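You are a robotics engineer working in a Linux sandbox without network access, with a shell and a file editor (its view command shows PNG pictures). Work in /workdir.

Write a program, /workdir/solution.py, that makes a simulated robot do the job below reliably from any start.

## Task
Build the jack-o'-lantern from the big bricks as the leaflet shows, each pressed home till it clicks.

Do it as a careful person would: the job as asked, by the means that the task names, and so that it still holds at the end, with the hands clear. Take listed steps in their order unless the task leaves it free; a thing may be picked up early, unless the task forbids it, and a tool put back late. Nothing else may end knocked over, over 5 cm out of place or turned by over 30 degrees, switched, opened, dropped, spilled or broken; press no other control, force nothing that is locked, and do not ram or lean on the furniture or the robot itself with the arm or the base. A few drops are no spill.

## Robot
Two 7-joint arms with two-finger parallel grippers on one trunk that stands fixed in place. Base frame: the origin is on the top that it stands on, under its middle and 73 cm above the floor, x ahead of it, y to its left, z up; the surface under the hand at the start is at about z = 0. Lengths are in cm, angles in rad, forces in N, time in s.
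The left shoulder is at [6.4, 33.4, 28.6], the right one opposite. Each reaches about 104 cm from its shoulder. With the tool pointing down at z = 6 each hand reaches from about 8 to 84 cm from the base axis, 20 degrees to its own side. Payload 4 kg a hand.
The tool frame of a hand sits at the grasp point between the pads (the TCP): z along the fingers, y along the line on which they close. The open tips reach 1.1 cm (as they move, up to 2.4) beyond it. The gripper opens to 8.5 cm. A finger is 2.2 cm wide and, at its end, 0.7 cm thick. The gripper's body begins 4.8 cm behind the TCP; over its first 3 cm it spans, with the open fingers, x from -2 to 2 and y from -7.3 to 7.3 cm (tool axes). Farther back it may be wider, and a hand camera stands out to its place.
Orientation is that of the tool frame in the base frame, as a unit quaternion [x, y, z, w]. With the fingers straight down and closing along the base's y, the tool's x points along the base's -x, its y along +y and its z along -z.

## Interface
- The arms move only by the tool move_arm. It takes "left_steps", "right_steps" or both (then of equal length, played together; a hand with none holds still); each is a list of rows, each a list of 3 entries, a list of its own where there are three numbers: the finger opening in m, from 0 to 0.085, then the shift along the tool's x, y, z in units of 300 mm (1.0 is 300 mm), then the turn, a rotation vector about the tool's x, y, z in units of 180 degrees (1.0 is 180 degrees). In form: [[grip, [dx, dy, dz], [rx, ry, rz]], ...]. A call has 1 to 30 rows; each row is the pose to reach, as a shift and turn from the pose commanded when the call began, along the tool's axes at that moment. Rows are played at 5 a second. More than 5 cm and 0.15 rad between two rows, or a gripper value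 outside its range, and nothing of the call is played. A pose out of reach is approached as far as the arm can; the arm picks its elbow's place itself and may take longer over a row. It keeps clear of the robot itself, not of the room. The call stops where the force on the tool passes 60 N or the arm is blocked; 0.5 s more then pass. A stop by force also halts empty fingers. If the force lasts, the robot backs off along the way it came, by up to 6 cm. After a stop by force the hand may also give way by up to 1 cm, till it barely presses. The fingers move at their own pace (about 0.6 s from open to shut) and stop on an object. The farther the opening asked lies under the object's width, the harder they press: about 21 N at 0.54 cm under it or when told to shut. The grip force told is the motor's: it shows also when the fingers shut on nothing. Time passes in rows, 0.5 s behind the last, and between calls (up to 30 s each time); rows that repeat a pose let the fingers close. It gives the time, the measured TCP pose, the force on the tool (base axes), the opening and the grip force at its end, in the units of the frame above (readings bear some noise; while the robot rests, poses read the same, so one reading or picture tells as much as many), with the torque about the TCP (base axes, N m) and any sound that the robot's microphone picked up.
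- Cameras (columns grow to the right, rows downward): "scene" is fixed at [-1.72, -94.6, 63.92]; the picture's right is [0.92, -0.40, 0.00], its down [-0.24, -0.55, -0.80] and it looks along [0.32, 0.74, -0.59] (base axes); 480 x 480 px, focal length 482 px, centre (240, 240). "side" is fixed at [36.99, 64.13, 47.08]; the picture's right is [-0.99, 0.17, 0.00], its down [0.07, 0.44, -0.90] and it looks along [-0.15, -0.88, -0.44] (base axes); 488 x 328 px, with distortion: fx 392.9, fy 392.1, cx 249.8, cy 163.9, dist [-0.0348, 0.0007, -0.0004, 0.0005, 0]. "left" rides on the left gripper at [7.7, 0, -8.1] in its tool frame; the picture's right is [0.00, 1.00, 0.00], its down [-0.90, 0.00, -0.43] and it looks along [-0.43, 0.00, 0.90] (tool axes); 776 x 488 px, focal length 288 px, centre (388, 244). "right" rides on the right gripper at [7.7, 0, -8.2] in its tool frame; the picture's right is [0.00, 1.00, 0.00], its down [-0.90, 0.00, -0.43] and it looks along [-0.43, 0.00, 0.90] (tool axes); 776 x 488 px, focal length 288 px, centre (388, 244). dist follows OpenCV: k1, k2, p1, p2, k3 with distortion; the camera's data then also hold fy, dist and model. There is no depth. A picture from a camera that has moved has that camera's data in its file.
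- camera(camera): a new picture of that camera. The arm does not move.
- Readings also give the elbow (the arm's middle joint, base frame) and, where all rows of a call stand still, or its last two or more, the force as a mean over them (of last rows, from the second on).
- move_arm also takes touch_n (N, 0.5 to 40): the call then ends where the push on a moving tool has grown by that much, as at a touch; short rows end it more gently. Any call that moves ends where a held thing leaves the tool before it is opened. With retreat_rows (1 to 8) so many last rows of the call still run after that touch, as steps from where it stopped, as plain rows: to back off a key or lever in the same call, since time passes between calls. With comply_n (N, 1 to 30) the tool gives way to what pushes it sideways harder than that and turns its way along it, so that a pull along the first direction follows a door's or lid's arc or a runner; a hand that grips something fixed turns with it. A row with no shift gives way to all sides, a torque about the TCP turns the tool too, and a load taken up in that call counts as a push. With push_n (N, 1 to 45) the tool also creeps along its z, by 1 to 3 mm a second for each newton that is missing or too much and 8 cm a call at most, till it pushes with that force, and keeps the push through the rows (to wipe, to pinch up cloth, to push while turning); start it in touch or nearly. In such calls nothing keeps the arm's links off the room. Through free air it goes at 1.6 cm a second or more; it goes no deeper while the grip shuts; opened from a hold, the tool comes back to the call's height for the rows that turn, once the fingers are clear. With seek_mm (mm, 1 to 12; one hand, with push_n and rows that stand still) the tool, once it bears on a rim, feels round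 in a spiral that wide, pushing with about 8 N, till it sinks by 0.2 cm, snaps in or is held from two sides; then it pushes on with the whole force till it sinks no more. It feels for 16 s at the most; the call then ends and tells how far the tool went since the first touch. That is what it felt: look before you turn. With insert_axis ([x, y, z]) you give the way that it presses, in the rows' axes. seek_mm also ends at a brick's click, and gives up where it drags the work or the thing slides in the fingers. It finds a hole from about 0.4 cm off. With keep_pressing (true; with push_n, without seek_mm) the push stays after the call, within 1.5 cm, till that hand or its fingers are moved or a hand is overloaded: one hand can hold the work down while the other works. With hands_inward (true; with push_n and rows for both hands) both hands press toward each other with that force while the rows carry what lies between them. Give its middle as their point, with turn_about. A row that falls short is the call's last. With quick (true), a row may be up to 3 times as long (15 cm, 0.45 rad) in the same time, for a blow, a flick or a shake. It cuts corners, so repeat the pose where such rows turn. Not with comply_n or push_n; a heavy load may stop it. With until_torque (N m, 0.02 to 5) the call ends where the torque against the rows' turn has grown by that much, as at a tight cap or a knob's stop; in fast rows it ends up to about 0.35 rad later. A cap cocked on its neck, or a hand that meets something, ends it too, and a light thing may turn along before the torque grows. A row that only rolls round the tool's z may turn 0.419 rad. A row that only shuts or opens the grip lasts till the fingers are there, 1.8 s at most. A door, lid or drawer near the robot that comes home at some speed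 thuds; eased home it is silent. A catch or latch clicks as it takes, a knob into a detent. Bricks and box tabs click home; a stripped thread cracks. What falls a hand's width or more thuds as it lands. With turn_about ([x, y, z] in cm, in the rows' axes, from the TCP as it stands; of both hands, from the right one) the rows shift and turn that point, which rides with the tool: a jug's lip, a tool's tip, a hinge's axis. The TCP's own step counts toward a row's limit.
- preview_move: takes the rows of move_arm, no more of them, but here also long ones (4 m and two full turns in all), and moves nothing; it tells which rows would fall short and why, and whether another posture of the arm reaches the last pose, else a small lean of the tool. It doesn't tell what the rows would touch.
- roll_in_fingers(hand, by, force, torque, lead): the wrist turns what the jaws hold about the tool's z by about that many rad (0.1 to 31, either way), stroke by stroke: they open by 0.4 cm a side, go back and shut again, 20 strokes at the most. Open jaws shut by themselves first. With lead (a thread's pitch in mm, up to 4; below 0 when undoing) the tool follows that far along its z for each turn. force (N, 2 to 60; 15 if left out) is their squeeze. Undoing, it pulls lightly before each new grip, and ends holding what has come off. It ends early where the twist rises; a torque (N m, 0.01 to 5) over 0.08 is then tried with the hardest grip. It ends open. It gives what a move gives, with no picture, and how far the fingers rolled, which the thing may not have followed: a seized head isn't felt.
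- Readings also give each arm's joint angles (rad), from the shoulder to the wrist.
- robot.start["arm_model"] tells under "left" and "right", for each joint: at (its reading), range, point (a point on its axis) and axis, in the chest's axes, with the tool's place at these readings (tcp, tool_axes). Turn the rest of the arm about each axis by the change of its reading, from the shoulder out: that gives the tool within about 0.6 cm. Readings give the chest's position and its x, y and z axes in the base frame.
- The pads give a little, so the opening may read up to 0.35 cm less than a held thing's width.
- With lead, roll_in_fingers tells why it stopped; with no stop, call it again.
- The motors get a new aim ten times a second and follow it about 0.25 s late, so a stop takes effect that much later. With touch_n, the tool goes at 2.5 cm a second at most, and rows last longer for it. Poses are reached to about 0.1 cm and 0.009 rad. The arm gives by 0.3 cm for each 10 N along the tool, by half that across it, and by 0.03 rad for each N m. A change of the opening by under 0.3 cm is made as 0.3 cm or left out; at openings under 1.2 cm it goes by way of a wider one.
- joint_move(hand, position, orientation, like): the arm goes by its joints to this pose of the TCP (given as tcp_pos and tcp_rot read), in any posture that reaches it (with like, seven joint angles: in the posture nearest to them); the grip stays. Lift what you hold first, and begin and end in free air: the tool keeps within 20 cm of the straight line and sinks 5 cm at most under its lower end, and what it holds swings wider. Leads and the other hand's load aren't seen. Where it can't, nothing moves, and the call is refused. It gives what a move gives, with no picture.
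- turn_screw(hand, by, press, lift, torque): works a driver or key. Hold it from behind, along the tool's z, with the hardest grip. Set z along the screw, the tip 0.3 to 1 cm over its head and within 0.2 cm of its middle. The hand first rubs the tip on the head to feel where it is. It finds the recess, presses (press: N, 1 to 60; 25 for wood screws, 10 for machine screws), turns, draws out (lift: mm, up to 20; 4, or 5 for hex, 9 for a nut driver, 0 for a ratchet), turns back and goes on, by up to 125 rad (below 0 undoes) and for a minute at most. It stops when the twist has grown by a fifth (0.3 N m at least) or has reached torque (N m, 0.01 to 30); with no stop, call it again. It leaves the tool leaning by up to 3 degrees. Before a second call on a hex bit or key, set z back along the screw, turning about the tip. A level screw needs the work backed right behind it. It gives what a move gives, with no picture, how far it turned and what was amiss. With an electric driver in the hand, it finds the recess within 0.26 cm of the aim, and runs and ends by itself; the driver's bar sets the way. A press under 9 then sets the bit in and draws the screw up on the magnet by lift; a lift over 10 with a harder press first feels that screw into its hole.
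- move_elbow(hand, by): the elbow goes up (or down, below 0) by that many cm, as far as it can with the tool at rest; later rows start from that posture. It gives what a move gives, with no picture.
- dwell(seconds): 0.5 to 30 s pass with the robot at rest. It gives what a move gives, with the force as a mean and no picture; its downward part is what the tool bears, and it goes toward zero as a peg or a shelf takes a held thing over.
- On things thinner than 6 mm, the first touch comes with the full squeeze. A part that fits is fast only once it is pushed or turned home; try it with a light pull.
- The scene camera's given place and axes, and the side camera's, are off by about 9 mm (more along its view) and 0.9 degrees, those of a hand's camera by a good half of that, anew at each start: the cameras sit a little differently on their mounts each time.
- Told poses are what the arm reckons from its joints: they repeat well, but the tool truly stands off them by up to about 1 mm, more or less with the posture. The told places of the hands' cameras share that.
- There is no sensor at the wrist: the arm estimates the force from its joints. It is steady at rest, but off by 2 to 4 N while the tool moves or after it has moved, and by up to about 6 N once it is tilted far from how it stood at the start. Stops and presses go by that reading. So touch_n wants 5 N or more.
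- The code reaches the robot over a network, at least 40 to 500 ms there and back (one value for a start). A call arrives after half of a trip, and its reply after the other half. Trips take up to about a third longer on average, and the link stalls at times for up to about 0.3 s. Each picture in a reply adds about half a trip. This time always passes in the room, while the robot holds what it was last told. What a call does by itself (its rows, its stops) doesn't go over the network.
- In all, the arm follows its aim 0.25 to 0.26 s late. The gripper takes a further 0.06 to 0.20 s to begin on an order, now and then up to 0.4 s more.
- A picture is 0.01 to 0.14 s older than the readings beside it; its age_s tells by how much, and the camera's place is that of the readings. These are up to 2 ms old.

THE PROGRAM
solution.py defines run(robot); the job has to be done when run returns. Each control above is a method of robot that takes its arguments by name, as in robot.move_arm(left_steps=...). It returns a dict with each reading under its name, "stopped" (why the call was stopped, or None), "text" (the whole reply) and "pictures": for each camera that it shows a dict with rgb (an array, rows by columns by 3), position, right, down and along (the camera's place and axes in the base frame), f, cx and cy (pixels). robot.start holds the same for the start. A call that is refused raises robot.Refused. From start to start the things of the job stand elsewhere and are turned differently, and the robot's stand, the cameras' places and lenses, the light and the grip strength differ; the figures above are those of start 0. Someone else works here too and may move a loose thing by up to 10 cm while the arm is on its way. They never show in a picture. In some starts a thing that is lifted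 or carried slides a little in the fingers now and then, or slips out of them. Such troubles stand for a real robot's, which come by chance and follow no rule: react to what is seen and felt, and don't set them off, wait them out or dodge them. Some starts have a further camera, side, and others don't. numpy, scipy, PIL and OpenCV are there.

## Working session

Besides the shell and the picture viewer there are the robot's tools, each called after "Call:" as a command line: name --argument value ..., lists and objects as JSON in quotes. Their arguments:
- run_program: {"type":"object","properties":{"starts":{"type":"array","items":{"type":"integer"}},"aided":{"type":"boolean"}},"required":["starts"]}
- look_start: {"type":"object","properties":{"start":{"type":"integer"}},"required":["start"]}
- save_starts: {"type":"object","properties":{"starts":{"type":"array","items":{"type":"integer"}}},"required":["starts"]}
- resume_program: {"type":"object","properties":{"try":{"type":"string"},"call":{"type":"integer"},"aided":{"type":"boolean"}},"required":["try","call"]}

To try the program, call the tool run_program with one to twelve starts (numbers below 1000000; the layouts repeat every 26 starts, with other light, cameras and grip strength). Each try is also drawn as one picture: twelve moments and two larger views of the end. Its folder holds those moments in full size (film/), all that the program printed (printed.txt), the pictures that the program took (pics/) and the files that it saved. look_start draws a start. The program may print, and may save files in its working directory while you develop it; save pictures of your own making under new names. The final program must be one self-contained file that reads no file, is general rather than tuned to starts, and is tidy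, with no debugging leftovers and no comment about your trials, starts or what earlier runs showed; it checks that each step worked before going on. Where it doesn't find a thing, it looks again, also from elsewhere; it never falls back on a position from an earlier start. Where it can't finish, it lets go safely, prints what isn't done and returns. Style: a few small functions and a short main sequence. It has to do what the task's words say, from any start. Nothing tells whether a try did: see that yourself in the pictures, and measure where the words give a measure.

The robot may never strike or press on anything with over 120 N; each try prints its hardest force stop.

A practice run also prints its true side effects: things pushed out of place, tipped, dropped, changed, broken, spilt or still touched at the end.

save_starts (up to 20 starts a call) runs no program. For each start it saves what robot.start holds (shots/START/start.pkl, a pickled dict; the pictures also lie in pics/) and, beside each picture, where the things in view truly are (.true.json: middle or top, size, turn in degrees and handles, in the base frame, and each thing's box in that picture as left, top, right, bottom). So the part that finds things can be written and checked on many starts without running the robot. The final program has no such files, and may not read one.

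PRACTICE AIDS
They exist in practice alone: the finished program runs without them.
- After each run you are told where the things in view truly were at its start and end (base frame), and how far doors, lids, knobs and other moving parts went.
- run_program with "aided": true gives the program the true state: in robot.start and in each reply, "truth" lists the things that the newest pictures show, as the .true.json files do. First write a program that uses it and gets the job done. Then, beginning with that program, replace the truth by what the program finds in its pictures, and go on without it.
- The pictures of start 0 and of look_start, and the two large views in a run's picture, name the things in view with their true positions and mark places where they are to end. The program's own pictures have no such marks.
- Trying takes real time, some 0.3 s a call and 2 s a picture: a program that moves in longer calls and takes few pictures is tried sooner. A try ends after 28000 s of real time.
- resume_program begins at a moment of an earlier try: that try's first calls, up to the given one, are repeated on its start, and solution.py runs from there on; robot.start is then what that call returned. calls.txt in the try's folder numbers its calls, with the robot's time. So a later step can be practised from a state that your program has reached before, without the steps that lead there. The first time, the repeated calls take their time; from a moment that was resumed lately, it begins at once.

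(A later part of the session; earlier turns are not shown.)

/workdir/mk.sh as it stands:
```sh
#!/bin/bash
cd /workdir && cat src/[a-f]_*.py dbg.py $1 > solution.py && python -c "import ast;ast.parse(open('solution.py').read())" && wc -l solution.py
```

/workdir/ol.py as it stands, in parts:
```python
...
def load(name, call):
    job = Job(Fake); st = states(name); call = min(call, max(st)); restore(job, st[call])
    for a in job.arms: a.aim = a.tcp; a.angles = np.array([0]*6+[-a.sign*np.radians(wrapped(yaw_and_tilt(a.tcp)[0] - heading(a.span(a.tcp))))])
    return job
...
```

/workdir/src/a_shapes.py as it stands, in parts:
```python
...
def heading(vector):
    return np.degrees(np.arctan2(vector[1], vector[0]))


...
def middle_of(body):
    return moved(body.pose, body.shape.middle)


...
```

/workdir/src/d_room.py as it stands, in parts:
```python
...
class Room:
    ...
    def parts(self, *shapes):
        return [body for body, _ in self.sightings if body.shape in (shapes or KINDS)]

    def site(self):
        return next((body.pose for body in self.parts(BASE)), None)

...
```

```bash
cd /workdir && cat src/d_room.py src/b_vision.py
```

```text
# ---------------------------------------------------------------- finding things

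Sighting = namedtuple("Sighting", "body quality")
Match = namedtuple("Match", "score body missing share")
Guess = namedtuple("Guess", "score body odds leeway")
MAP_LEVEL, MAP_CELL = 1.5, 0.12
UPRIGHT, UPSIDE_DOWN, HALF_TURN = np.eye(4), DOWN, pose(turn=(0, 0, 180))
ON_END, ON_OTHER_END, ON_SIDE, ON_OTHER_SIDE = (pose(turn=t) for t in ((0, -90, 0), (0, 90, 0), (90, 0, 0), (-90, 0, 0)))


def find_mat(views):
    """The low and the high corner of the largest grey rectangle on the wooden table."""
    xs, ys = np.arange(6, 64, 0.25), np.arange(-90, 90, 0.25)
    cells = lattice(xs, ys, [MAT_TOP])
    votes, weights = np.full(len(cells), -0.001), np.full(len(cells), 0.01)
    for view in views:
        warm, light = view.warm, view.light
        use = np.flatnonzero(view.shows(cells))
        u, v = view.project(cells[use]).round().astype(int).T
        weight = (view.eye[2] / norm(cells[use] - view.eye, axis=1)) ** 6
        votes[use] += weight * np.select([(abs(warm - 0.1) > 0.25) | (light < -1), warm < 0.1], [-0.2, 1], -1.5)[v, u]
        weights[use] += weight
    sums = np.cumsum((votes / weights).reshape(len(xs), -1), axis=0)
    best = (0,)
    for front, back in itertools.combinations(range(len(xs)), 2):
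        along = np.cumsum(sums[back] - sums[front])
        gain = along - np.minimum.accumulate(along)
        end = gain.argmax()
        best = max(best, (gain[end], front, along[:end + 1].argmin(), back, end))
    if best[0] < 10000:
        raise Stuck("the mat was not found")
    return np.array([(xs[best[1]], ys[best[2]]), (xs[best[3]], ys[best[4]])]) + [[-0.15], [0.4]]


def silhouette(view, body):
    return cv2.convexHull(view.project(moved(body.pose, body.shape.outline)).astype(np.float32))[:, 0]


def painted(size, polygon, grow=0):
    mask = cv2.fillConvexPoly(np.zeros(size, np.uint8), (polygon * 8).round().astype(np.int32), 1, shift=3)
    return cv2.dilate(mask, np.ones((2 * grow + 1,) * 2)) > 0


def largest_blob(mask):
    _, labels, stats, _ = cv2.connectedComponentsWithStats(mask.astype(np.uint8))
    return labels == stats[1:, cv2.CC_STAT_AREA].argmax() + 1


def rests(shape):
    """The different faces that a part can lie on, each in its different quarter turns."""
    faces = [UPRIGHT, UPSIDE_DOWN, ON_END, ON_SIDE, ON_OTHER_SIDE][:1 if shape is BASE else {4: 3, 2: 4, 1: 5}[shape.turns]]
    return [pose(turn=(0, 0, yaw)) @ face for face in faces
            for yaw in range(0, 360 // shape.turns if abs(face[2, 2]) > 0.5 else 360, 90)]


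def resting(shape, turn, xy, level):
    """The part in this orientation with its middle over xy and its lowest point at this level."""
    low = moved(turn, shape.outline - shape.middle)[:, 2].min()
    return Body(shape, pose((*xy, level - low)) @ turn @ pose(-shape.middle))


def best_cover(view, votes, origin, shape, rest, level, slant):
    """Turns and shifts a resting part until its silhouette covers the most votes on a map of the level MAP_LEVEL."""
    start = origin + np.array(votes.shape[::-1]) * MAP_CELL / 2
    best = 0, None
    for yaw in np.arange(0, 90, min(11.25, 30 / norm(shape.half))):
        body = resting(shape, slant @ pose(turn=(0, 0, yaw)) @ rest, start, level)
        outline = view.on_level(silhouette(view, body), MAP_LEVEL)[:, :2] / MAP_CELL
        corner = outline.min(0)
        size = np.ceil(outline.max(0) - corner).astype(int)[::-1] + 1
        if (size <= votes.shape).all():
            stencil = painted(size, outline - corner).astype(np.float32)
            _, cover, _, place = cv2.minMaxLoc(cv2.matchTemplate(votes, stencil, cv2.TM_CCORR))
            if cover > best[0]:
                best = cover, Body(shape, pose((*(origin + (place - corner) * MAP_CELL), 0)) @ body.pose)
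    return best


def hole_votes(view, body):
    """Counts the part's stud holes that show as dark spots, less those that don't."""
    shape, at = body
    if not shape.studs or shape.colour == "black" or moved(inv(at), view.eye)[2] < 0.4 * norm(view.eye - at[:3, 3]):
        return 0
    studs = np.array(shape.studs)
    studs = studs[view.shows(moved(at, studs))]
    spots = studs[:, None] + 0.42 * np.vstack([np.zeros(3), AROUND])
    light = np.log(view.sample(view.project(moved(at, spots))).sum(2)) if len(studs) else np.zeros((0, 9))
    return np.clip((np.sort(light[:, 1:])[:, 1:5].mean(1) - light[:, 0]) / 0.2 - 1, -1, 1).sum()


def look_alikes(body):
    """The part itself, the same turned over, and the parts of its colour that could share three of its sides."""
    out = [body, Body(body.shape, body.pose @ pose((0, 0, body.shape.height)) @ UPSIDE_DOWN)]
    for shape in (shape for shape in KINDS if shape.colour == body.shape.colour):
        for quarter in range(4 // shape.turns):
            spare = (shape.half[::-1] if quarter % 2 else shape.half) - body.shape.half
            out += [Body(shape, body.pose @ pose((shift, 0, 0), (0, 0, 90 * quarter)))
                    for shift in {-spare[0], spare[0]} if abs(spare[1]) < 0.1]
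    return out


def match(body, views, leeway, around=()):
    """Fits a part to pictures and scores how well its edges and its stud holes match."""
    result = fit([Body(body.shape, np.eye(4))], body.pose, views, leeway, around)
    body = Body(body.shape, result.pose)
    return Match(result.score + 4 * sum(hole_votes(view, body) for view in views), body, *result[2:])


def likeliest(body, view):
    """The part itself, or else a look-alike that matches the picture clearly better."""
    return max(look_alikes(body), key=lambda rival: match(rival, [view], (0.1, 0.1, 0.1, 1, 1, 1)).score
               + 8 * near(rival.pose, body.pose, 0.01, 1))


def leeway_on_ground(body, leaning):
    """How far a resting part's pose may be off, in its own axes."""
    height, tilt = (0.5, 3) if body.shape is BASE else (0.12, 4) if leaning else (0.05, 0.3)
    axes = np.abs(body.pose[:3, :3].T).round()
    return np.concatenate([axes @ (1, 1, height), axes @ (tilt, tilt, 15)]).clip(0.05)


def overlap(a, b):
    """Whether two sightings contradict each other."""
    if BASE in (a.shape, b.shape):
        return a.shape is b.shape
    return any((abs(moved(inv(one.pose), middle_of(other)) - one.shape.middle) < one.shape.extent + 0.55).all()
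               for one, other in ((a, b), (b, a)))


class Room:
    """What is known of the mat, the loose parts, the base plate and what has been built on it."""

    def __init__(self, views, posts):
        self.mat = (_, low), (far, high) = find_mat(views)
        self.sightings, self.built = [], []
        self.bearing = np.array([0, -1, 0])
        leaflet = np.array([(0, -22, 0), (12, 22, 32)]), pose((far + 0.5, (low + high) / 2, 0), (0, 20, 0))
        bracket = np.array([(-8, -3.5, 7), (8.2, 3.5, 50)]), np.eye(4)
        self.fixtures = [leaflet, bracket] + [(np.array([(-5, -2.1, 0), (5, 2.1, 45)]), pose((*post, 0), (0, 0, yaw)))
                                              for post in posts for yaw in (0, 45, 90, 135)]
        self.leaflet = moved(leaflet[1], lattice([0], np.arange(-22, 23), np.arange(30)))
        rings = [(*(post + (6.5 if post.any() else 5) * np.array([np.cos(t), np.sin(t)])), z)
                 for post in posts for t in np.arange(24) * np.pi / 12 for z in range(45)]
        self.posts = np.vstack([rings, lattice([8.2], np.arange(-3, 4), np.arange(7, 13))])

    def parts(self, *shapes):
        return [body for body, _ in self.sightings if body.shape in (shapes or KINDS)]

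    def site(self):
        return next((body.pose for body in self.parts(BASE)), None)

    def count(self, shape):
        return sum(body.shape is shape and quality > 0 for body, quality in self.sightings)

    def surplus(self, shape):
        """How many more parts of this kind have been seen than are needed."""
        return self.count(shape) - (shape is BASE) - sum(seat.shape is shape for seat in self.to_build())

    def group(self, shape=BASE):
        return [Body(shape, np.eye(4)), *(self.built if shape is BASE else [])]

    def structure(self):
        return [] if self.site() is None else placed(self.group(), self.site())

    def to_build(self):
        return [seat for seat in SEATS if seat not in self.built]

    def evidence(self, views, seat):
        """By how many edge samples the structure matches the pictures better with this part than without it."""
        others = [body for body in self.group() if body is not seat]
        fits = [fit(bodies, self.site(), views, (0.3, 0.3, 0.1, 0.3, 0.3, 2)) for bodies in (others + [seat], others)]
        return fits[0].score - fits[1].score

    def forget(self, body):
        self.sightings = [old for old in self.sightings if not overlap(old.body, body)]

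    def put(self, body, quality):
        """Replaces what was known of this place. A quality of 0 marks a part that has to be found again."""
        self.forget(body)
        self.sightings.append(Sighting(body, quality))
        if body.shape is BASE:
            self.bearing = body.pose[:3, 0]

    def note(self, body, quality):
        """Takes a sighting over unless a much better one contradicts it."""
        if all(quality > 0.7 * old.quality for old in self.sightings if overlap(old.body, body)):
            self.put(body, quality)

    def set_site(self, site, quality=np.inf):
        self.put(Body(BASE, site), quality)

    def inside_mat(self, xy):
        """How far points are inside the mat's edge; negative outside."""
        return np.minimum(xy - self.mat[0], self.mat[1] - xy).min(-1)

    def above_ground(self, points):
        return points[..., 2] - np.where(self.inside_mat(points[..., :2]) > -0.15, MAT_TOP, 0)

    def plausible(self, body):
        """Whether a part could rest like this: not sunk into the mat, not hanging in the air, not part of the plate."""
        outline, middle = moved(body.pose, body.shape.outline), middle_of(body)
        if body.shape is LEAF and self.over_plate(middle[:2]):
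            return False
        sunk = np.minimum(self.inside_mat(outline[:, :2]), MAT_TOP - outline[:, 2]).max() > 0.35
        return body.shape is BASE or not sunk and (outline[:, 2].min() < 0.5 or self.inside_mat(middle[:2]) > -1.2)

    def over_plate(self, xy):
        return any((abs(moved(inv(at), np.append(xy, 1))[:2]) < BASE.half).all() for _, at in self.parts(BASE))

    def supports(self, xy, shape):
        """The level and the slant of each way in which a part may be supported there."""
        depth, radius = self.inside_mat(xy), norm(shape.half)
        out = [(level, UPRIGHT) for level, may in ((MAT_TOP, depth > -1.5), (0, depth < 0)) if may]
        if -radius - 1 < depth < 1.5:
            edge = np.concatenate([xy - self.mat[0], self.mat[1] - xy]).argmin()
            axis = np.array([(0, -1, 0), (1, 0, 0), (0, 1, 0), (-1, 0, 0)][edge])
            out += [(0, pose(turn=axis * slope / radius)) for slope in (32, 52)]
        if shape is not BASE and self.over_plate(xy):
            out.append((self.site()[2, 3] + PLATE + STUD_HEIGHT, UPRIGHT))
        return out

    def judged(self, view):
        """The pixels that show the table near the mat, from steeply enough above."""
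        rows, cols = view.size
        grid = np.stack(np.meshgrid(np.arange(2, cols, 4), np.arange(2, rows, 4)), -1)
        points = view.on_level(grid.reshape(-1, 2), MAT_TOP)
        good = (self.inside_mat(points[:, :2]) > -16) & (norm(points - view.eye, axis=1) < 1.7 * view.eye[2])
        good[good] = view.shows(points[good], 0, [(box_planes(box), at) for box, at in self.fixtures])
        small = good.reshape(grid.shape[:2]).astype(np.uint8)
        return cv2.resize(small, (cols, rows), interpolation=cv2.INTER_NEAREST) > 0

    def guesses(self, view, votes, blob, shapes):
        """The kinds of part and ways of resting whose silhouettes explain a blob best."""
        spots = view.on_level(np.argwhere(blob)[:, ::-1], MAP_LEVEL)[:, :2]
        low, high = spots.min(0) - 1.5, spots.max(0) + 1.5
        xs, ys = np.meshgrid(*(np.arange(a, b, MAP_CELL) for a, b in zip(low, high)))
        pixels = view.project(np.dstack([xs, ys, np.full_like(xs, MAP_LEVEL)])).astype(np.float32)
        vote_map, out = cv2.remap(votes, pixels, None, cv2.INTER_LINEAR), []
        for shape in shapes:
            for (level, slant), rest in itertools.product(self.supports((low + high) / 2, shape), rests(shape)):
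                cover, body = best_cover(view, vote_map, low, shape, rest, level, slant)
                odds = np.interp(rest[2, 2], (-1, 0, 1), (0.94, 0.85, 1)) * (1 if slant is UPRIGHT else 0.95)
                if body:
                    out.append(Guess(cover * odds, body, odds, leeway_on_ground(body, slant is not UPRIGHT)))
        return sorted(out, key=lambda guess: -guess.score)[:14]

    def identify(self, view, votes, blob, shapes):
        """The part that explains a blob best, with the share of its edges that were found."""
        best, scale = (0, None, 0), view.scale_at(view.on_level(np.argwhere(blob).mean(0)[::-1], MAP_LEVEL))
        for _, (shape, at), odds, leeway in self.guesses(view, votes, blob, shapes):
            if shape is BASE and at[:3, 0] @ self.bearing < 0:
                at = at @ HALF_TURN
            result = fit(self.group(shape), at, [view], leeway)
            body = Body(shape, result.pose)
            cover = votes[painted(votes.shape, silhouette(view, body))].sum() / scale ** 2
            score = odds * (cover + scale / 200 * result.score + hole_votes(view, body))
            if score > best[0] and self.plausible(body):
                best = score, body, result.share
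        return best[1:]

    def sight(self, view, mask, usable, kinds, focus=None, covered=False):
        """Explains the blobs of one colour, largest first: yields each part with the quality of its sighting."""
        seen, whole = usable.copy(), mask
        while (mask & usable).any():
            blob = largest_blob(mask & usable)
            if blob.sum() < 2.5 * (view.f / view.eye[2]) ** 2:
                return
            if focus is not None and norm(view.on_level(np.argwhere(blob)[:, ::-1], MAP_LEVEL) - focus, axis=1).min() > 11:
                mask = mask & ~blob
                continue
            colour = "brown" if np.median(view.warm[blob]) > 0.33 else "black"
            shapes = [shape for shape in kinds if shape.colour == colour] or kinds
            votes = usable * (2 * mask - 1 + (covered & ~mask))
            body, share = self.identify(view, votes.astype(np.float32), blob, shapes)
            if body:
                outline = silhouette(view, body)
                wider = outline + 0.35 * (outline - outline.mean(0))
                patch, surround = painted(mask.shape, outline, 2), painted(mask.shape, wider)
                shown = min(1, (surround & seen).sum() / cv2.contourArea(wider))
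                fringe = (whole & surround & ~patch).sum() / (1 + (surround & ~patch).sum())
                if DEBUG is not None: DEBUG.append((body,share,shown,fringe,np.median(view.warm[blob]),hole_votes(view,body))) #dbg
                if share > 0.55 and shown > (0.5 if body.shape is BASE else 0.92) and fringe < 0.4:
                    yield body, view.scale_at(body.pose[:3, 3]) * share * shown ** 4 * (1 - 2 * fringe)
                if fringe < 0.4 and (patch & blob).any():
                    blob, whole = patch, whole & ~patch
                    usable &= ~(patch & (body.shape is not BASE))
            mask = mask & ~blob

    def recognise(self, view, body):
        """Notes a part again if its edges are where they were and no new sighting there matches nearly as well."""
        old, *rivals = (match(part, [view], leeway_on_ground(part, 3 < lean_of(part.pose) % 90 < 87), self.structure())
                        for part in [body] + [part for part in self.parts() if overlap(part, body)])
        if old.share > 0.6 and old.score > max([0, *(rival.score for rival in rivals)]) + 10:
            self.forget(body)
            self.note(old.body, view.scale_at(body.pose[:3, 3]) * old.share / 2)

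    def update(self, view, focus=None, shapes=(BASE, *KINDS)):
        """Finds the parts in a picture, and forgets those that are plainly no longer where they were."""
        usable, masks = self.judged(view), view.colour_masks()
        bricks = np.any(list(masks.values()), axis=0)
        for colours, mask in masks.items():
            kinds = [shape for shape in shapes if shape.colour in colours]
            if not kinds:
                continue
            for body in self.parts(*kinds):
                patch = painted(mask.shape, silhouette(view, body)) & usable
                in_view = patch.sum() > 0.7 * cv2.contourArea(silhouette(view, body))
                if body.shape is not BASE and in_view and mask[patch].mean() < 0.15:
                    self.forget(body)
                    self.recognise(view, body)
            covered = bricks & (BASE in kinds and bool(self.built))
            for body, quality in self.sight(view, mask, usable, kinds, focus, covered):
                self.note(body, quality)
            for body in self.structure()[1:]:
                usable &= ~painted(mask.shape, silhouette(view, body), 4)


def camera_mount(room, views):
    """How the camera truly sits on the hand, from pictures of the base plate that were taken from different sides."""
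    sights = [(view, plate.pose) for view in views
              for plate, _ in room.sight(view, view.colour_masks()["green",], room.judged(view), [BASE])]
    if len(sights) < 3:
        return None
    corners = BASE.outline[:8]
    level = np.median([MAT_TOP * (lean_of(plate) < 2.5 and room.inside_mat(plate[:2, 3]) > 0) for _, plate in sights])

    def errors(x):
        mount, true = pose(x[:3], x[3:6]), moved(sights[0][1] @ pose(x[6:9], x[9:]), corners)
        offsets = [view.project(moved(view.pose @ inv(view.told @ mount), true)) - view.project(moved(plate, corners))
                   for view, plate in sights]
        return np.concatenate([np.ravel(offsets), x[:6] / 0.5, [(true[:, 2].min() - level) / 0.02]])

    solution = least_squares(errors, np.zeros(12), loss="soft_l1")
    log('mount', solution.x[:6].round(2), len(sights), 'rms', solution.fun[:-7].std().round(2), 'level', solution.fun[-1].round(1)) #dbg
    return pose(solution.x[:3], solution.x[3:6])


# ---------------------------------------------------------------- finding a part that has fallen

CELL, CELLS = 0.3, np.array([100, 100, 64])


def tumbles(shape):
    """The part's different orientations in which its x or its y axis is level."""
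    rolls = [pose(turn=angle * axis) for axis in np.eye(3)[:1 if shape.turns == 4 else 2]
             for angle in np.arange(0, 180 if shape.turns > 1 else 360, 22.5) if angle % 180]
    return [pose(turn=(0, 0, yaw)) @ face for faces, span in ((rolls, 360), ((UPRIGHT, UPSIDE_DOWN), 360 // shape.turns))
            for face in faces for yaw in range(0, span, 15)]


def colour_votes(room, view, colour, points):
    """For each point: positive where the picture shows this colour unaccounted for, negative where it rules it out."""
    colours, mask = next(item for item in view.colour_masks().items() if colour in item[0])
    votes = np.select([mask, view.light > -0.7], [1, -2]) * room.judged(view)
    for body in room.parts() + room.structure():
        covered = body.shape.colour in colours or ~mask & (body.shape is not BASE)
        votes[painted(view.size, silhouette(view, body), 2) & covered] = 0
    return cv2.remap(votes.astype(np.float32), view.project(points).astype(np.float32), None, cv2.INTER_NEAREST)


def lying_poses(shape, votes, floor, cell):
    """Lowers the part in every orientation onto the floor near a cell; returns the poses that cover the most votes."""
    points = shape.extent * lattice(*[np.linspace(-0.9, 0.9, 5)] * 3)
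    points = points[inside(Body(shape, pose(-shape.middle)), points)]
    places, ranked = cell + lattice(range(-6, 7), range(-6, 7)), []
    for turn in tumbles(shape):
        offsets = moved(turn, np.vstack([points, shape.outline - shape.middle])) / CELL
        i, j = (places[:, None] + offsets[:, :2].round().astype(int)).clip(0, CELLS[:2] - 1).T
        heights = (floor[i, j] - offsets[:, 2:]).max(0)
        k = (heights + offsets[:, 2:]).round().astype(int).clip(0, CELLS[2] - 1)
        cover = votes[i, j, k][:len(points)].sum(0)
        middle = CELL * np.append(places[cover.argmax()], heights[cover.argmax()])
        ranked.append((cover.max(), pose(middle) @ turn @ pose(-shape.middle)))
    return [at for _, at in sorted(ranked, key=lambda guess: -guess[0])[:80]]


def fallen_guesses(room, views, spot, shape):
    """Poses for a part at the place near a spot where the pictures agree on an unexplained patch of its colour."""
    origin = np.append(spot[:2] - CELL * CELLS[:2] / 2, 0)
    cells = origin + CELL * lattice(*map(range, CELLS))
    free = room.above_ground(cells) > -0.01
    for body in room.parts() + room.structure():
        free &= ~inside(body, cells)
    free, cells = free.reshape(CELLS), cells.reshape(-1, CELLS[2], 3)
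    floor = (~free * np.arange(1, CELLS[2] + 1)).max(2)
    votes = sum(colour_votes(room, view, shape.colour, cells) for view in views).reshape(CELLS) * free
    low = np.arange(CELLS[2]) < maximum_filter(floor, 5)[..., None] + 3 / CELL
    density = gaussian_filter((votes * low).clip(0), 0.8 / CELL)
    if density.max() < 0.25:
        return []
    peak = np.unravel_index(density.argmax(), CELLS)
    return [Body(shape, pose(origin) @ at) for at in lying_poses(shape, votes, floor, peak[:2])]


def settle(room, views, guesses):
    """Fits guesses about a part freely to several pictures together and notes the best one if it is good.

    Tells whether the pictures showed enough to decide.
    """
    def ranked(bodies):
        matches = [match(body, views, (0.7, 0.7, 0.7, 12, 12, 12), room.parts() + room.structure()) for body in bodies]
        return sorted(matches, key=lambda result: -result.score)

    if not guesses:
        return False
    rough, ways = [result.body for result in ranked(guesses)[:6]], (np.zeros(3), *np.eye(3), *-np.eye(3))
    best = ranked(Body(shape, at @ pose(0.35 * way)) for shape, at in rough for way in ways)[0]
    log('  settle', guesses[0].shape.name, len(guesses), len(views), '->', best.body.shape.name, round(best.score), round(float(best.share), 2), best.missing, middle_of(best.body).round(1), round(lean_of(best.body.pose))) #dbg
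    if best.score > 50 and best.share > 0.63:
        room.note(best.body, 25)
    return best.score > 50 or best.missing > 40


def review(room, views, spot):
    """Corrects or forgets the parts near a spot as several pictures together demand."""
    for part, quality in list(room.sightings):
        if part.shape is not BASE and norm(middle_of(part)[:2] - spot[:2]) < 12:
            room.forget(part)
            if not settle(room, views, look_alikes(part)):
                room.note(part, quality)
DEBUG=None #dbg


# ---------------------------------------------------------------- pictures

class View:
    """A picture with the pose of its camera and the solids that block parts of it."""

    def __init__(self, picture, mount, blockers=()):
        self.told = np.eye(4)
        self.told[:3] = np.column_stack([picture[key] for key in ("right", "down", "along", "position")])
        self.told[:3, :3] = Rotation.from_matrix(self.told[:3, :3]).as_matrix()
        self.remount(mount)
        self.f, self.centre = picture["f"], np.array([picture["cx"], picture["cy"]]) - 0.5
        self.size, self.blockers = picture["rgb"].shape[:2], list(blockers)
        rgb = picture["rgb"].astype(np.float32)
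        self.linear = cv2.GaussianBlur((rgb / 255 + 0.04) ** 2.3, (0, 0), 0.7)

        # Against the picture's own grey and as logarithms: red over green, green over blue, and green.
        logs = np.log(cv2.GaussianBlur(rgb, (0, 0), 0.7) + 4)
        neutral = (np.ptp(logs, axis=2) < 0.5) & (logs[..., 1] > 4)
        red, green, blue = np.moveaxis(logs - np.median(logs[neutral] if neutral.any() else logs[0], axis=0), 2, 0)
        self.warm, self.deep, self.light = np.array([red - green, green - blue, green], np.float16)

    def remount(self, mount):
        self.pose = self.told @ mount
        self.eye = self.pose[:3, 3]

    def colour_masks(self):
        warm, red = self.warm, self.warm + self.light
        glare = (warm > 0.12) & (warm > self.deep + 0.08) & (red > 0.15)
        masks = {("green",): warm < -0.35,
                 ("orange",): (warm > 0.8) | (warm > 0.45) & (red > -0.3) | glare,
                 ("yellow",): (warm > 0.1) & (warm < 0.45) & (self.deep > 1.1) & (red > -0.5),
                 ("black", "brown"): (warm > -0.35) & (warm < 0.8) & np.where(warm > 0.35, red < -0.3, self.light < -1.15)}
        return {colours: cv2.morphologyEx(mask.astype(np.uint8), cv2.MORPH_OPEN, np.ones((3, 3))) > 0
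                for colours, mask in masks.items()}

    def project(self, points):
        local = (points - self.eye) @ self.pose[:3, :3]
        return self.centre + self.f * local[..., :2] / local[..., 2:].clip(0.1)

    def scale_at(self, point):
        """Pixels per cm at this point."""
        return self.f / max((point - self.eye) @ self.pose[:3, 2], 1)

    def on_level(self, pixels, z):
        """Where the rays through these pixels meet the height z."""
        flat = (np.asarray(pixels, float) - self.centre) / self.f
        rays = flat @ self.pose[:3, :2].T + self.pose[:3, 2]
        return self.eye + rays * (z - self.eye[2]) / np.minimum(rays[..., 2:], -0.05)

    def sample(self, pixels):
        return cv2.remap(self.linear, pixels.astype(np.float32), None, cv2.INTER_LINEAR, borderMode=cv2.BORDER_REPLICATE)

    def shows(self, points, margin=4, solids=()):
        pixels = self.project(points)
        in_frame = ((pixels > margin) & (pixels < np.array(self.size[::-1]) - margin)).all(1)
        return in_frame & ~hidden(points, self.eye, [*self.blockers, *solids])

    def edges_near(self, points, directions, is_rim, reach):
        """Looks across each model edge: how far the picture's edge is (px), its contrast, and px per cm of shift."""
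        pixels = self.project(points)
        along = self.project(points + 0.01 * directions) - pixels
        across = np.column_stack([along[:, 1], -along[:, 0]]) / norm(along, axis=1, keepdims=True).clip(1e-9)
        steps = np.arange(-reach - 1.5, reach + 1.6, 0.5)
        profile = self.sample(pixels[:, None] + steps[:, None] * across[:, None])
        change = profile[:, 2:] - profile[:, :-2]
        contrast = 3.5 * norm(change / profile[:, 1:-1] ** 0.78, axis=2)[:, 1:-1]
        contrast[is_rim[:, None] & (change.sum(2)[:, 1:-1] > 0)] = 0

        # An edge is located in linear light, where blur does not shift it toward its dark side.
        slope = norm(change, axis=2)
        left, mid, right = slope[:, :-2], slope[:, 1:-1], slope[:, 2:]
        contrast[(mid < left) | (mid <= right)] = 0
        best = np.arange(len(points)), (contrast * np.exp(-0.5 * (steps[2:-2] / reach) ** 2)).argmax(1)
        bend = np.minimum(left[best] + right[best] - 2 * mid[best], -1e-9)
        offset = steps[2:-2][best[1]] + 0.25 * np.clip((left[best] - right[best]) / bend, -1, 1)
        gain = np.column_stack([((self.project(points + 0.01 * axis) - pixels) * across).sum(1) for axis in np.eye(3)])
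        return offset, contrast[best], gain * 100


Fit = namedtuple("Fit", "pose score missing share")


def fit(bodies, guess, views, leeway, around=()):
    """Moves a rigid group of bodies, which those around it may hide in part, until its edges lie on the pictures' edges.

    leeway says how far each of the six coordinates, in the group's axes, may be off the guess.
    The score counts the visible edge samples that found a match, less the missing ones.
    """
    points = edge_points(bodies)
    directions = np.vstack([shape.edges[:, 3:6] @ at[:3, :3].T for shape, at in bodies])
    is_rim = np.concatenate([shape.edges[:, 6] > 0 for shape, _ in bodies])
    stiffness, T = np.diag(1 / np.square(np.array(leeway, float))), guess
    scale = max(view.scale_at(guess[:3, 3]) for view in views)
    for stage, reach in enumerate(np.maximum((0.4 * scale, 0.25 * scale, 0.12 * scale, 0), (4, 3, 2, 1.5))):
        group = placed(bodies, T)
        solids = [(shape.planes, at) for shape, at in (*group, *around)]
        shown = [view.shows(moved(T, points), solids=solids) & ~(is_rim & (stage == 0))
                 & np.concatenate([facing(body, view.eye) for body in group]) for view in views]
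        for _ in range(3):
            normal, pull = stiffness.copy(), -stiffness @ twist_of(inv(guess) @ T)
            found = missing = 0
            for view, use in zip(views, shown):
                if not use.any():
                    continue
                offset, contrast, gain = view.edges_near(moved(T, points[use]), directions[use] @ T[:3, :3].T,
                                                         is_rim[use], reach)
                gain = gain @ T[:3, :3]
                rows = np.hstack([gain, np.radians(np.cross(points[use], gain))])
                weight = contrast ** 2 / (contrast ** 2 + 0.5 ** 2) / (1 + (2 * offset / reach) ** 2) / reach ** 2
                normal += rows.T @ (rows * weight[:, None])
                pull += rows.T @ (offset * weight)
                matched = (np.abs(offset) < 1) & (contrast > 0.35)
                found, missing = found + matched.sum(), missing + (~matched).sum()
            step = np.linalg.solve(normal, pull)
            T = T @ pose(step[:3], step[3:])
    return Fit(T, found - missing, missing, found / (found + missing + 1))
```

```bash
cd /workdir && cat dbg.py ol.py sm.sh; cat tmp/e.py; ls runs | tail -20; grep -n "drag\|touch\|site" runs/049_start1121/log.txt | head -20
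```

```text
# ---- dev only
import pickle, os, glob
np.set_printoptions(suppress=True, linewidth=200)
SH = {s.name: s for s in [BASE, *KINDS]}
CALLS = [0]; JOB = []; STATES = {}; CLOCK = [0]
LOG = open('log.txt', 'w', buffering=1)
def log(*a): print(f'[{CALLS[0]}]', *a, file=LOG)
def state(job):
    r = job.room
    return dict(arms=[(a.mount, a.grip, a.load and (a.load.shape.name, a.load.pose), a.tcp, a.opening) for a in job.arms],
                room=r and (r.mat, [(b.shape.name, b.pose, q) for b, q in r.sightings], [SEATS.index(s) for s in r.built], r.bearing))
def restore(job, st):
    global find_mat
    for a, (m, g, l, tcp, op) in zip(job.arms, st['arms']):
        a.mount, a.grip, a.load, a.tcp, a.opening = m, g, l and Body(SH[l[0]], l[1]), tcp, op
    if st['room']:
        mat, S, n, bearing = st['room']
        old = find_mat; find_mat = lambda v: mat; job.room = Room([], job.arms[0].posts); find_mat = old
        job.room.sightings = [Sighting(Body(SH[k], P), q) for k, P, q in S]; job.room.built = SEATS[:n] if isinstance(n, int) else [SEATS[k] for k in n]; job.link.joints = len(job.room.built); job.room.bearing = bearing
class Spy:
    def __init__(s, robot): s.r = robot; s.start = robot.start; s.Refused = robot.Refused
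    def __getattr__(s, name):
        def call(**k):
            if JOB:
                with open('states.pkl', 'ab') as f: pickle.dump((CALLS[0], name, state(JOB[-1])), f)
            CALLS[0] += 1
            r = getattr(s.r, name)(**k)
            if r.get('stopped') and not k.get('touch_n'): log('STOPPED', r['stopped'])
            for l in r['text'].split('\n'):
                if l.startswith('heard'): log('  sound' if l == 'heard: click' else 'HEARD', l)
            return r
        return call
def states(run):
    out = {}
    with open(f'/workdir/runs/{run}/states.pkl', 'rb') as f:
        try:
            while True:
                n, name, st = pickle.load(f); st['next'] = name; out[n] = st
        except EOFError: return out
_init = Job.__init__
def init(self, robot):
    _init(self, robot); JOB.append(self)
Job.__init__ = init
_run = run
def run(robot):
    try: _run(Spy(robot))
    finally:
        with open('states.pkl', 'ab') as f: pickle.dump((99999, 'end', state(JOB[-1])), f)
def resume(robot, name, call):
    robot = Spy(robot); start = robot.start
    robot.start = {**pickle.load(open('/workdir/shots/0/start.pkl', 'rb')), **start}
    job = Job(robot); restore(job, states(name)[call]); CALLS[0] = call
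    for a in job.arms: a.read(start); a.aim = a.tcp
    return job
# offline: from ol import *; job = load('026_start112', 441)
import os, time
os.chdir('/workdir/tmp')
exec(open('/workdir/solution.py').read())
def log(*a): print(*a)
class Fake:
    start = pickle.load(open('/workdir/shots/0/start.pkl', 'rb'))
def load(name, call):
    job = Job(Fake); st = states(name); call = min(call, max(st)); restore(job, st[call])
    for a in job.arms: a.aim = a.tcp; a.angles = np.array([0]*6+[-a.sign*np.radians(wrapped(yaw_and_tilt(a.tcp)[0] - heading(a.span(a.tcp))))])
    return job
def show(p):
    if p is None: return print(None)
    print(p.part and p.part.shape.name, p.arm.side, f'cost {p.cost:.2f} width {p.width:.1f} tcp', p.tcp[:3,3].round(1), f'tilt {180-lean_of(p.tcp):.0f}',
          '' if p.goal is None else f'-> {p.goal[:3,3].round(1)} tilt {180-lean_of(p.goal):.0f}' + ('' if p.hold is None else f' lean {lean_of(p.goal @ p.hold):.0f}'))
import json
from PIL import Image
def cam_calls(name):
    """call number -> picture path"""
    calls = [int(l.split()[0]) for l in open(f'/workdir/runs/{name}/calls.txt') if l.split()[-1] == 'camera']
    pics = sorted(glob.glob(f'/workdir/runs/{name}/pics/*.png'), key=lambda p: int(os.path.basename(p).split('_')[0]))
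    pics = [p for p in pics if not os.path.basename(p).startswith('000_')]
    calls = calls[len(calls) - len(pics):]
    return dict(zip(calls, pics))
def picture(path):
    d = json.load(open(path[:-4] + '.json')); d['rgb'] = np.array(Image.open(path).convert('RGB')); return d
def view_at(name, call):
    """(job before the picture, arm, view)"""
    job = load(name, call - 1); path = cam_calls(name)[call]
    arm = job.arms['right' in os.path.basename(path)]
    view = View(picture(path), arm.mount, [(box_planes(box), arm.tcp) for box in hand_boxes(arm.opening)[:-2]])
    view.raw = picture(path)['rgb']
    return job, arm, view
def crop(view, point, size=3.2, out=300, bodies=()):
    c = view.project(np.array(point, float)); r = size * view.scale_at(np.array(point, float)); k = out / (2 * r)
    M = np.array([[k, 0, out / 2 - k * c[0]], [0, k, out / 2 - k * c[1]]])
    im = cv2.warpAffine(view.raw, M, (out, out), flags=cv2.INTER_CUBIC)
    for b in bodies:
        P = edge_points([b]); P = P[view.shows(P, solids=[(b.shape.planes, b.pose)])]
        for p in (view.project(P) - c) * k + out / 2: cv2.circle(im, tuple(p.round().astype(int)), 1, (0, 255, 255), -1)
    return im
def sheet(ims, cols, path):
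    while len(ims) % cols: ims.append(np.zeros_like(ims[0]))
    Image.fromarray(np.vstack([np.hstack(ims[i:i + cols]) for i in range(0, len(ims), cols)])).save(path)
#!/bin/bash
# short view of logs: only the unusual lines
for d in $(ls -d /workdir/runs/$1*); do echo == $(basename $d) built $(grep -c BUILT $d/log.txt) calls $(wc -l < $d/calls.txt) renudges $(grep 'down (' $d/log.txt | grep -vc 'down (-0.04, 0.02)') $(tail -1 $d/printed.txt | cut -c1-100);
grep 'TROUBLE\|HEARD\|\] drag\|short\|search\|settle\|take.* move' $d/log.txt | cut -c1-${2:-130}; done
def run(robot):
    job = resume(robot, '049_start1121', 75)
    arm, room = job.arms[0], job.room
    low = arm.tcp
    arm.look()
    arm.play([raised(low, 0.8)]*2)
    arm.jaws(5.7)
    print(arm.opening, arm.force)
    arm.look()
    arm.follow([raised(arm.tcp, 5)], 1.5)
    arm.look()
043_start1055
044_start1100
044_start1105
044_start1106
044_start1108
044_start1112
044_start1114
044_start1116
045_start1112
046_start1112
047_start1108
048_start1108
049_start1105
049_start1106
049_start1114
049_start1121
049_start1126
049_start1138
049_start1143
050_start1121
6:[54] site [ 18.5 -39.2   0.9] -90 0.1
11:[68] drag [14. -4.  0.] 1 left [ 20.1 -36.6   4.2] tilt 25 cost 0.8
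12:[74]   touch [ 20.16 -36.61   4.23] -0.3901356858071766
13:[75]   dragged [ 33.97 -40.67   4.2 ] 3.196513562039501 2.53
```

```bash
cd /workdir && for d in runs/0[34]*; do if grep -q '\] drag' $d/log.txt 2>/dev/null; then echo == $d; grep '\] drag\|  touch\|dragged\|\] site' $d/log.txt | cut -c1-120; fi; done
```

```text
== runs/030_start132
[54] site [24.8  3.7  0.9] -152 0.1
[54] drag [4. 0. 0.] 1 right [24.8  3.7  3.9] tilt 0 cost 0.0
[60]   touch [24.87  3.66  4.17] 2.500858019897186
[61]   dragged [28.88  3.67  4.14] 8.600533362653618
[71] site [28.8  3.5  0.9] -152 0.3
== runs/030_start134
[54] site [22.7 10.9  0.9] -4 0.2
[54] drag [6. 0. 0.] 1 right [22.7 10.9  3.9] tilt 0 cost 0.0
[60]   touch [22.76 10.86  4.23] 1.6047924998098542
[61]   dragged [28.72 10.83  4.12] 7.384195125075554
[70] site [28.4 11.   0.9] -4 0.2
== runs/030_start136
[54] site [24.5  4.8  0.9] -158 0.2
[54] drag [4. 0. 0.] 1 right [24.6  4.8  3.9] tilt 0 cost 0.0
[60]   touch [24.64  4.77  4.24] 0.5957217795763824
[61]   dragged [28.62  4.83  4.17] 8.493507015953265
[71] site [28.2  4.7  0.9] -158 0.2
== runs/031_start141
[54] site [19.   2.9  0.9] 7 0.2
[66] drag [10.  0.  0.] 1 right [20.6  3.1  3.9] tilt 0 cost 0.2
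[72]   touch [20.61  3.17  4.16] 1.1014303535468224
[73]   dragged [30.64  3.08  4.14] 8.508754420982596
[83] site [29.   2.9  0.9] 7 0.3
== runs/031_start145
[54] site [21.4 -0.1  0.9] 4 0.2
[67] site [21.4 -0.1  0.9] 4 0.2
[79] drag [8. 0. 0.] 1 left [21.4 -0.1  4. ] tilt 0 cost 0.0
[85]   touch [21.48 -0.05  4.15] 0.804133084893255
[86]   dragged [29.51 -0.12  4.15] 4.604989118198874
[94] site [29.2  0.1  1. ] 4 0.2
== runs/035_start150
[55] site [ 15.8 -16.8   0.7] -104 5.5
[67] drag [10.  0.  0.] 1 left [ 20.  -12.9   4.1] tilt 0 cost 1.2
[70]   touch [ 20.   -12.96   4.33] 1.600666772725954
[71]   dragged [ 29.96 -13.04   4.32] 5.407607358281068
[80] site [ 25.3 -16.7   1. ] -104 0.3
== runs/035_start155
[53] site [ 17.7 -24.    0.8] -93 8.9
[65] drag [6. 0. 0.] 1 left [ 20.8 -24.1   4.4] tilt 0 cost 0.4
[68]   touch [ 20.77 -24.12   4.17] 1.3041139196239973
[69]   dragged [ 26.9  -24.07   4.16] 3.2001590749670767
[78] site [ 23.2 -23.8   1. ] -93 0.3
== runs/037_start1016
[55] site [24.9  3.6  0.9] -152 0.2
[55] drag [4. 0. 0.] 1 right [24.9  3.6  3.9] tilt 0 cost 0.0
[61]   touch [24.94  3.61  4.31] 2.102190771345733
[62]   dragged [28.93  3.51  4.16] 4.103084943342463
[75] site [28.4  3.1  0.9] -152 0.2
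== runs/037_start1020
[54] site [24.5  4.7  0.9] -158 0.1
[54] drag [4. 0. 0.] 1 right [24.5  4.7  3.9] tilt 0 cost 0.0
[60]   touch [24.5   4.71  4.16] 1.6012040500593414
[61]   dragged [28.48  4.81  4.15] 9.708092681062107
[73] site [28.4  4.5  0.9] -158 0.3
== runs/039_start1034
[55] site [ 15.6 -16.7   0.6] -104 5.7
[67] drag [10.  0.  0.] 1 left [ 19.8 -12.8   4.1] tilt 0 cost 1.4
[70]   touch [ 19.86 -12.84   4.12] 1.8029952713614201
[71]   dragged [ 29.77 -12.93   4.14] 4.495980970176874
[81] site [ 25.2 -16.6   0.9] -104 0.4
== runs/039_start1046
[54] site [24.5  4.9  0.9] -159 0.2
[54] drag [4. 0. 0.] 1 right [24.5  4.9  3.9] tilt 0 cost 0.0
[60]   touch [24.49  4.83  4.17] -1.101219513415348
[61]   dragged [28.53  4.96  4.11] 3.2974575329965385
[74] site [28.3  4.8  0.9] -159 0.2
== runs/039_start1059
[54] site [21.4  4.3  0.9] -78 0.4
[54] drag [4. 0. 0.] 1 right [21.4  4.3  3.9] tilt 0 cost 0.0
[59]   touch [21.47  4.35  4.24] -1.0
[60]   dragged [25.36  4.32  4.15] 5.3960433194509445
[70] site [25.   4.1  1. ] -78 0.2
== runs/040_start1043
[54] site [ 18.5 -39.2   0.9] -89 0.1
[54] drag [  6. -18.   0.] 1 right [ 22.7 -40.8   4.2] tilt 25 cost 1.0
[59]   touch [ 22.76 -40.86   4.34] -0.4435805870149292
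[60]   dragged [ 28.74 -58.87   4.16] 3.4924778230160705
[69] site [ 24.1 -57.2   0.9] -91 0.2
== runs/040_start1055
[54] site [21.5 -0.1  0.9] -175 0.2
[66] drag [8. 0. 0.] 1 left [21.5 -0.1  3.9] tilt 0 cost 0.0
[70]   touch [21.48 -0.13  4.18] 0.9007707668850364
[71]   dragged [27.63 -0.11  4.16] 0.8008900236512578
[82] site [27.1 -0.1  0.9] -175 0.5
== runs/044_start1106
[54] site [11.9 16.2  0.8] -87 8.3
[54] drag [8. 0. 0.] 1 right [15.  14.8  4.3] tilt 0 cost 0.8
== runs/044_start1112
[55] site [ 15.7 -16.6   0.6] -104 5.8
[67] drag [10.  0.  0.] 1 left [ 19.9 -12.8   4.1] tilt 0 cost 1.3
[79] site [  9.5 -16.1  -0.1] -101 0.2
== runs/045_start1112
[84] site [  9.5 -16.1  -0. ] -101 0.4
[84] drag [16.  0.  0.] 1 left [  9.6 -16.1   3. ] tilt 0 cost 0.0
[87]   touch [  9.58 -16.09   3.22] 0.7989790799327651
[90]   dragged [  9.52 -16.02   3.81] 1.999339040859747 1.37
[101] site [  9.5 -16.   -0. ] -101 0.2
[101] drag [16.  0.  0.] 1 left [  9.5 -16.    3. ] tilt 0 cost 0.0
[104]   touch [  9.48 -16.04   3.2 ] 2.4
[107]   dragged [  9.52 -15.9    3.82] 1.3993145495074826 1.33
[118] site [  9.5 -16.1  -0. ] -101 0.3
[118] drag [16.  0.  0.] 1 left [  9.5 -16.1   3. ] tilt 0 cost 0.0
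[121]   touch [  9.54 -16.14   3.24] 0.9002472336357862
[124]   dragged [ 25.62 -15.95   4.72] 1.2035577656463015 1.3
[135] site [  9.5 -16.6  -0. ] -101 0.3
[135] drag [16.  0.  0.] 1 left [  9.5 -16.6   3. ] tilt 0 cost 0.0
[138]   touch [  9.52 -16.67   3.24] 0.900481657092581
[141]   dragged [  9.47 -16.57   3.74] 1.7990919391583222 1.33
[152] site [  9.4 -16.8  -0.1] -101 0.3
[152] drag [16.  0.  0.] 1 left [  9.4 -16.8   3. ] tilt 0 cost 0.0
[155]   touch [  9.39 -16.9    3.21] 0.9981173419461736
[158]   dragged [  9.33 -16.73   3.84] 0.2970315257805405 1.3
== runs/046_start1112
[84] site [  9.5 -16.1  -0. ] -101 0.2
[102] drag [16.  0.  0.] 1 left [ 10.  -13.7   3.6] tilt 0 cost 0.0
[118] site [ 25.5 -16.3   0.9] -101 0.1
[118] site [  25.5  -16.3    0.9    0.     0.1 -100.7]
== runs/049_start1106
[54] site [11.8 16.   0.8] -87 8.7
[54] drag [8. 0. 0.] 1 right [14.9 14.5  4.3] tilt 0 cost 0.7
[59]   touch [14.89 14.62  4.24] 0.40002598620132734
[60]   dragged [22.9  14.57  4.14] 5.300000000000001 2.52
[69] site [19. 16.  1.] -87 0.2
== runs/049_start1121
[54] site [ 18.5 -39.2   0.9] -90 0.1
[68] drag [14. -4.  0.] 1 left [ 20.1 -36.6   4.2] tilt 25 cost 0.8
[74]   touch [ 20.16 -36.61   4.23] -0.3901356858071766
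[75]   dragged [ 33.97 -40.67   4.2 ] 3.196513562039501 2.53
== runs/049_start1138
[56] site [ 15.7 -16.6   0.6] -104 5.8
[68] drag [10.  0.  0.] 1 left [ 19.9 -12.8   4. ] tilt 0 cost 1.3
[71]   touch [ 19.96 -12.78   4.07] 0.10029609089990643
[72]   dragged [ 29.97 -12.83   4.06] 1.1918309002554786 2.51
[82] site [ 25.4 -16.3   0.8] -104 0.2
== runs/049_start1143
[53] site [ 17.8 -24.    0.8] -93 9.1
[65] drag [8. 0. 0.] 1 left [ 20.8 -24.1   4.3] tilt 0 cost 0.4
[68]   touch [ 20.85 -24.19   4.14] 0.2991118543960712
[69]   dragged [ 28.81 -24.21   4.11] 4.698704651306839 2.52
[82] site [ 25.2 -23.9   0.9] -93 0.4
```

```bash
cd /workdir && ./mk.sh && cat runs/050_start1121/printed.txt | head -30; cat > tmp/q.py <<'EOF'
import sys; sys.path.insert(0,'/workdir')
from ol import *
job = load('049_start1121', 68)
r = job.room
print(r.mat, r.site()[:3,3], heading(r.site()[:3,0]))
for p in r.parts(): print(p.shape.name, middle_of(p).round(1))
EOF
python tmp/q.py; python - <<'EOF'
import json,glob
f=sorted(glob.glob('/workdir/shots/3/*.true.json')+glob.glob('/workdir/shots/3/pics/*.true.json'))
print(f); d=json.load(open(f[0])); print(type(d)); print(json.dumps(d)[:800])
EOF
```

```text
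1791 solution.py
5.73 -1.1572004542532155
[[ 13.1  -74.4 ]
 [ 46.9   17.65]] [ 18.49337078 -39.21135761   0.93043804] -89.76924536389791
orange 2x4 [33.7 15.6  1.9]
orange 2x1 [14.4 12.4  1.9]
orange 2x2 [ 38.4 -65.3   1.9]
orange 2x3 [ 41.4 -58.9   1.9]
yellow 2x2 [ 38.5 -25.5   1.9]
green 2x3 plate [42.4 -2.5  1.2]
orange 2x3 [ 24.4 -12.4   1.9]
orange slope [21.4  2.1  1.9]
orange slope [42.5  7.9  1.9]
black 2x4 [ 35.4 -12.4   1.9]
black 2x2 [11.6 -4.9  1.3]
black 2x2 [11.7  3.8  1.5]
orange 2x3 [ 35.1 -59.4   1.9]
orange 2x2 [ 41.5 -48.1   1.9]
brown tile [ 15.3 -60.    1.2]
brown 2x2 [ 15.6 -27.9   1.9]
orange 2x3 [ 23.6 -21.    1.9]
orange 2x1 [ 14.5 -14.2   1.9]
orange 2x2 [ 27.1 -57.4   1.9]
['/workdir/shots/3/pics/000_left.true.json', '/workdir/shots/3/pics/000_right.true.json', '/workdir/shots/3/pics/000_scene.true.json', '/workdir/shots/3/pics/000_side.true.json']
<class 'dict'>
{"time_s": 0.0, "things": [{"name": "green base plate", "centre": [18.5, -39.3, 1.4], "size": [16.0, 9.6, 1.1], "yaw": -89.0, "tilt": 0, "foot_top_z": [0.9, 2.0]}, {"name": "orange two-by-three brick", "centre": [23.5, -21.0, 2.1], "size": [4.8, 3.2, 2.3], "yaw": -162.0, "tilt": 0, "foot_top_z": [0.9, 3.2]}, {"name": "orange two-by-three brick", "centre": [35.1, -59.5, 2.1], "size": [4.8, 3.2, 2.3], "yaw": -83.0, "tilt": 0, "foot_top_z": [0.9, 3.2]}, {"name": "orange two-by-two brick", "centre": [38.5, -65.4, 2.1], "size": [3.2, 3.2, 2.3], "yaw": -105.0, "tilt": 0, "foot_top_z": [0.9, 3.2]}, {"name": "black two-by-four brick", "centre": [35.5, -12.5, 2.1], "size": [6.4, 3.2, 2.3], "yaw": -134.0, "tilt": 0, "foot_top_z": [0.9, 3.2], "box": [283, 0, 336, 38]}, {"name": "orange two-by-two bri
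```

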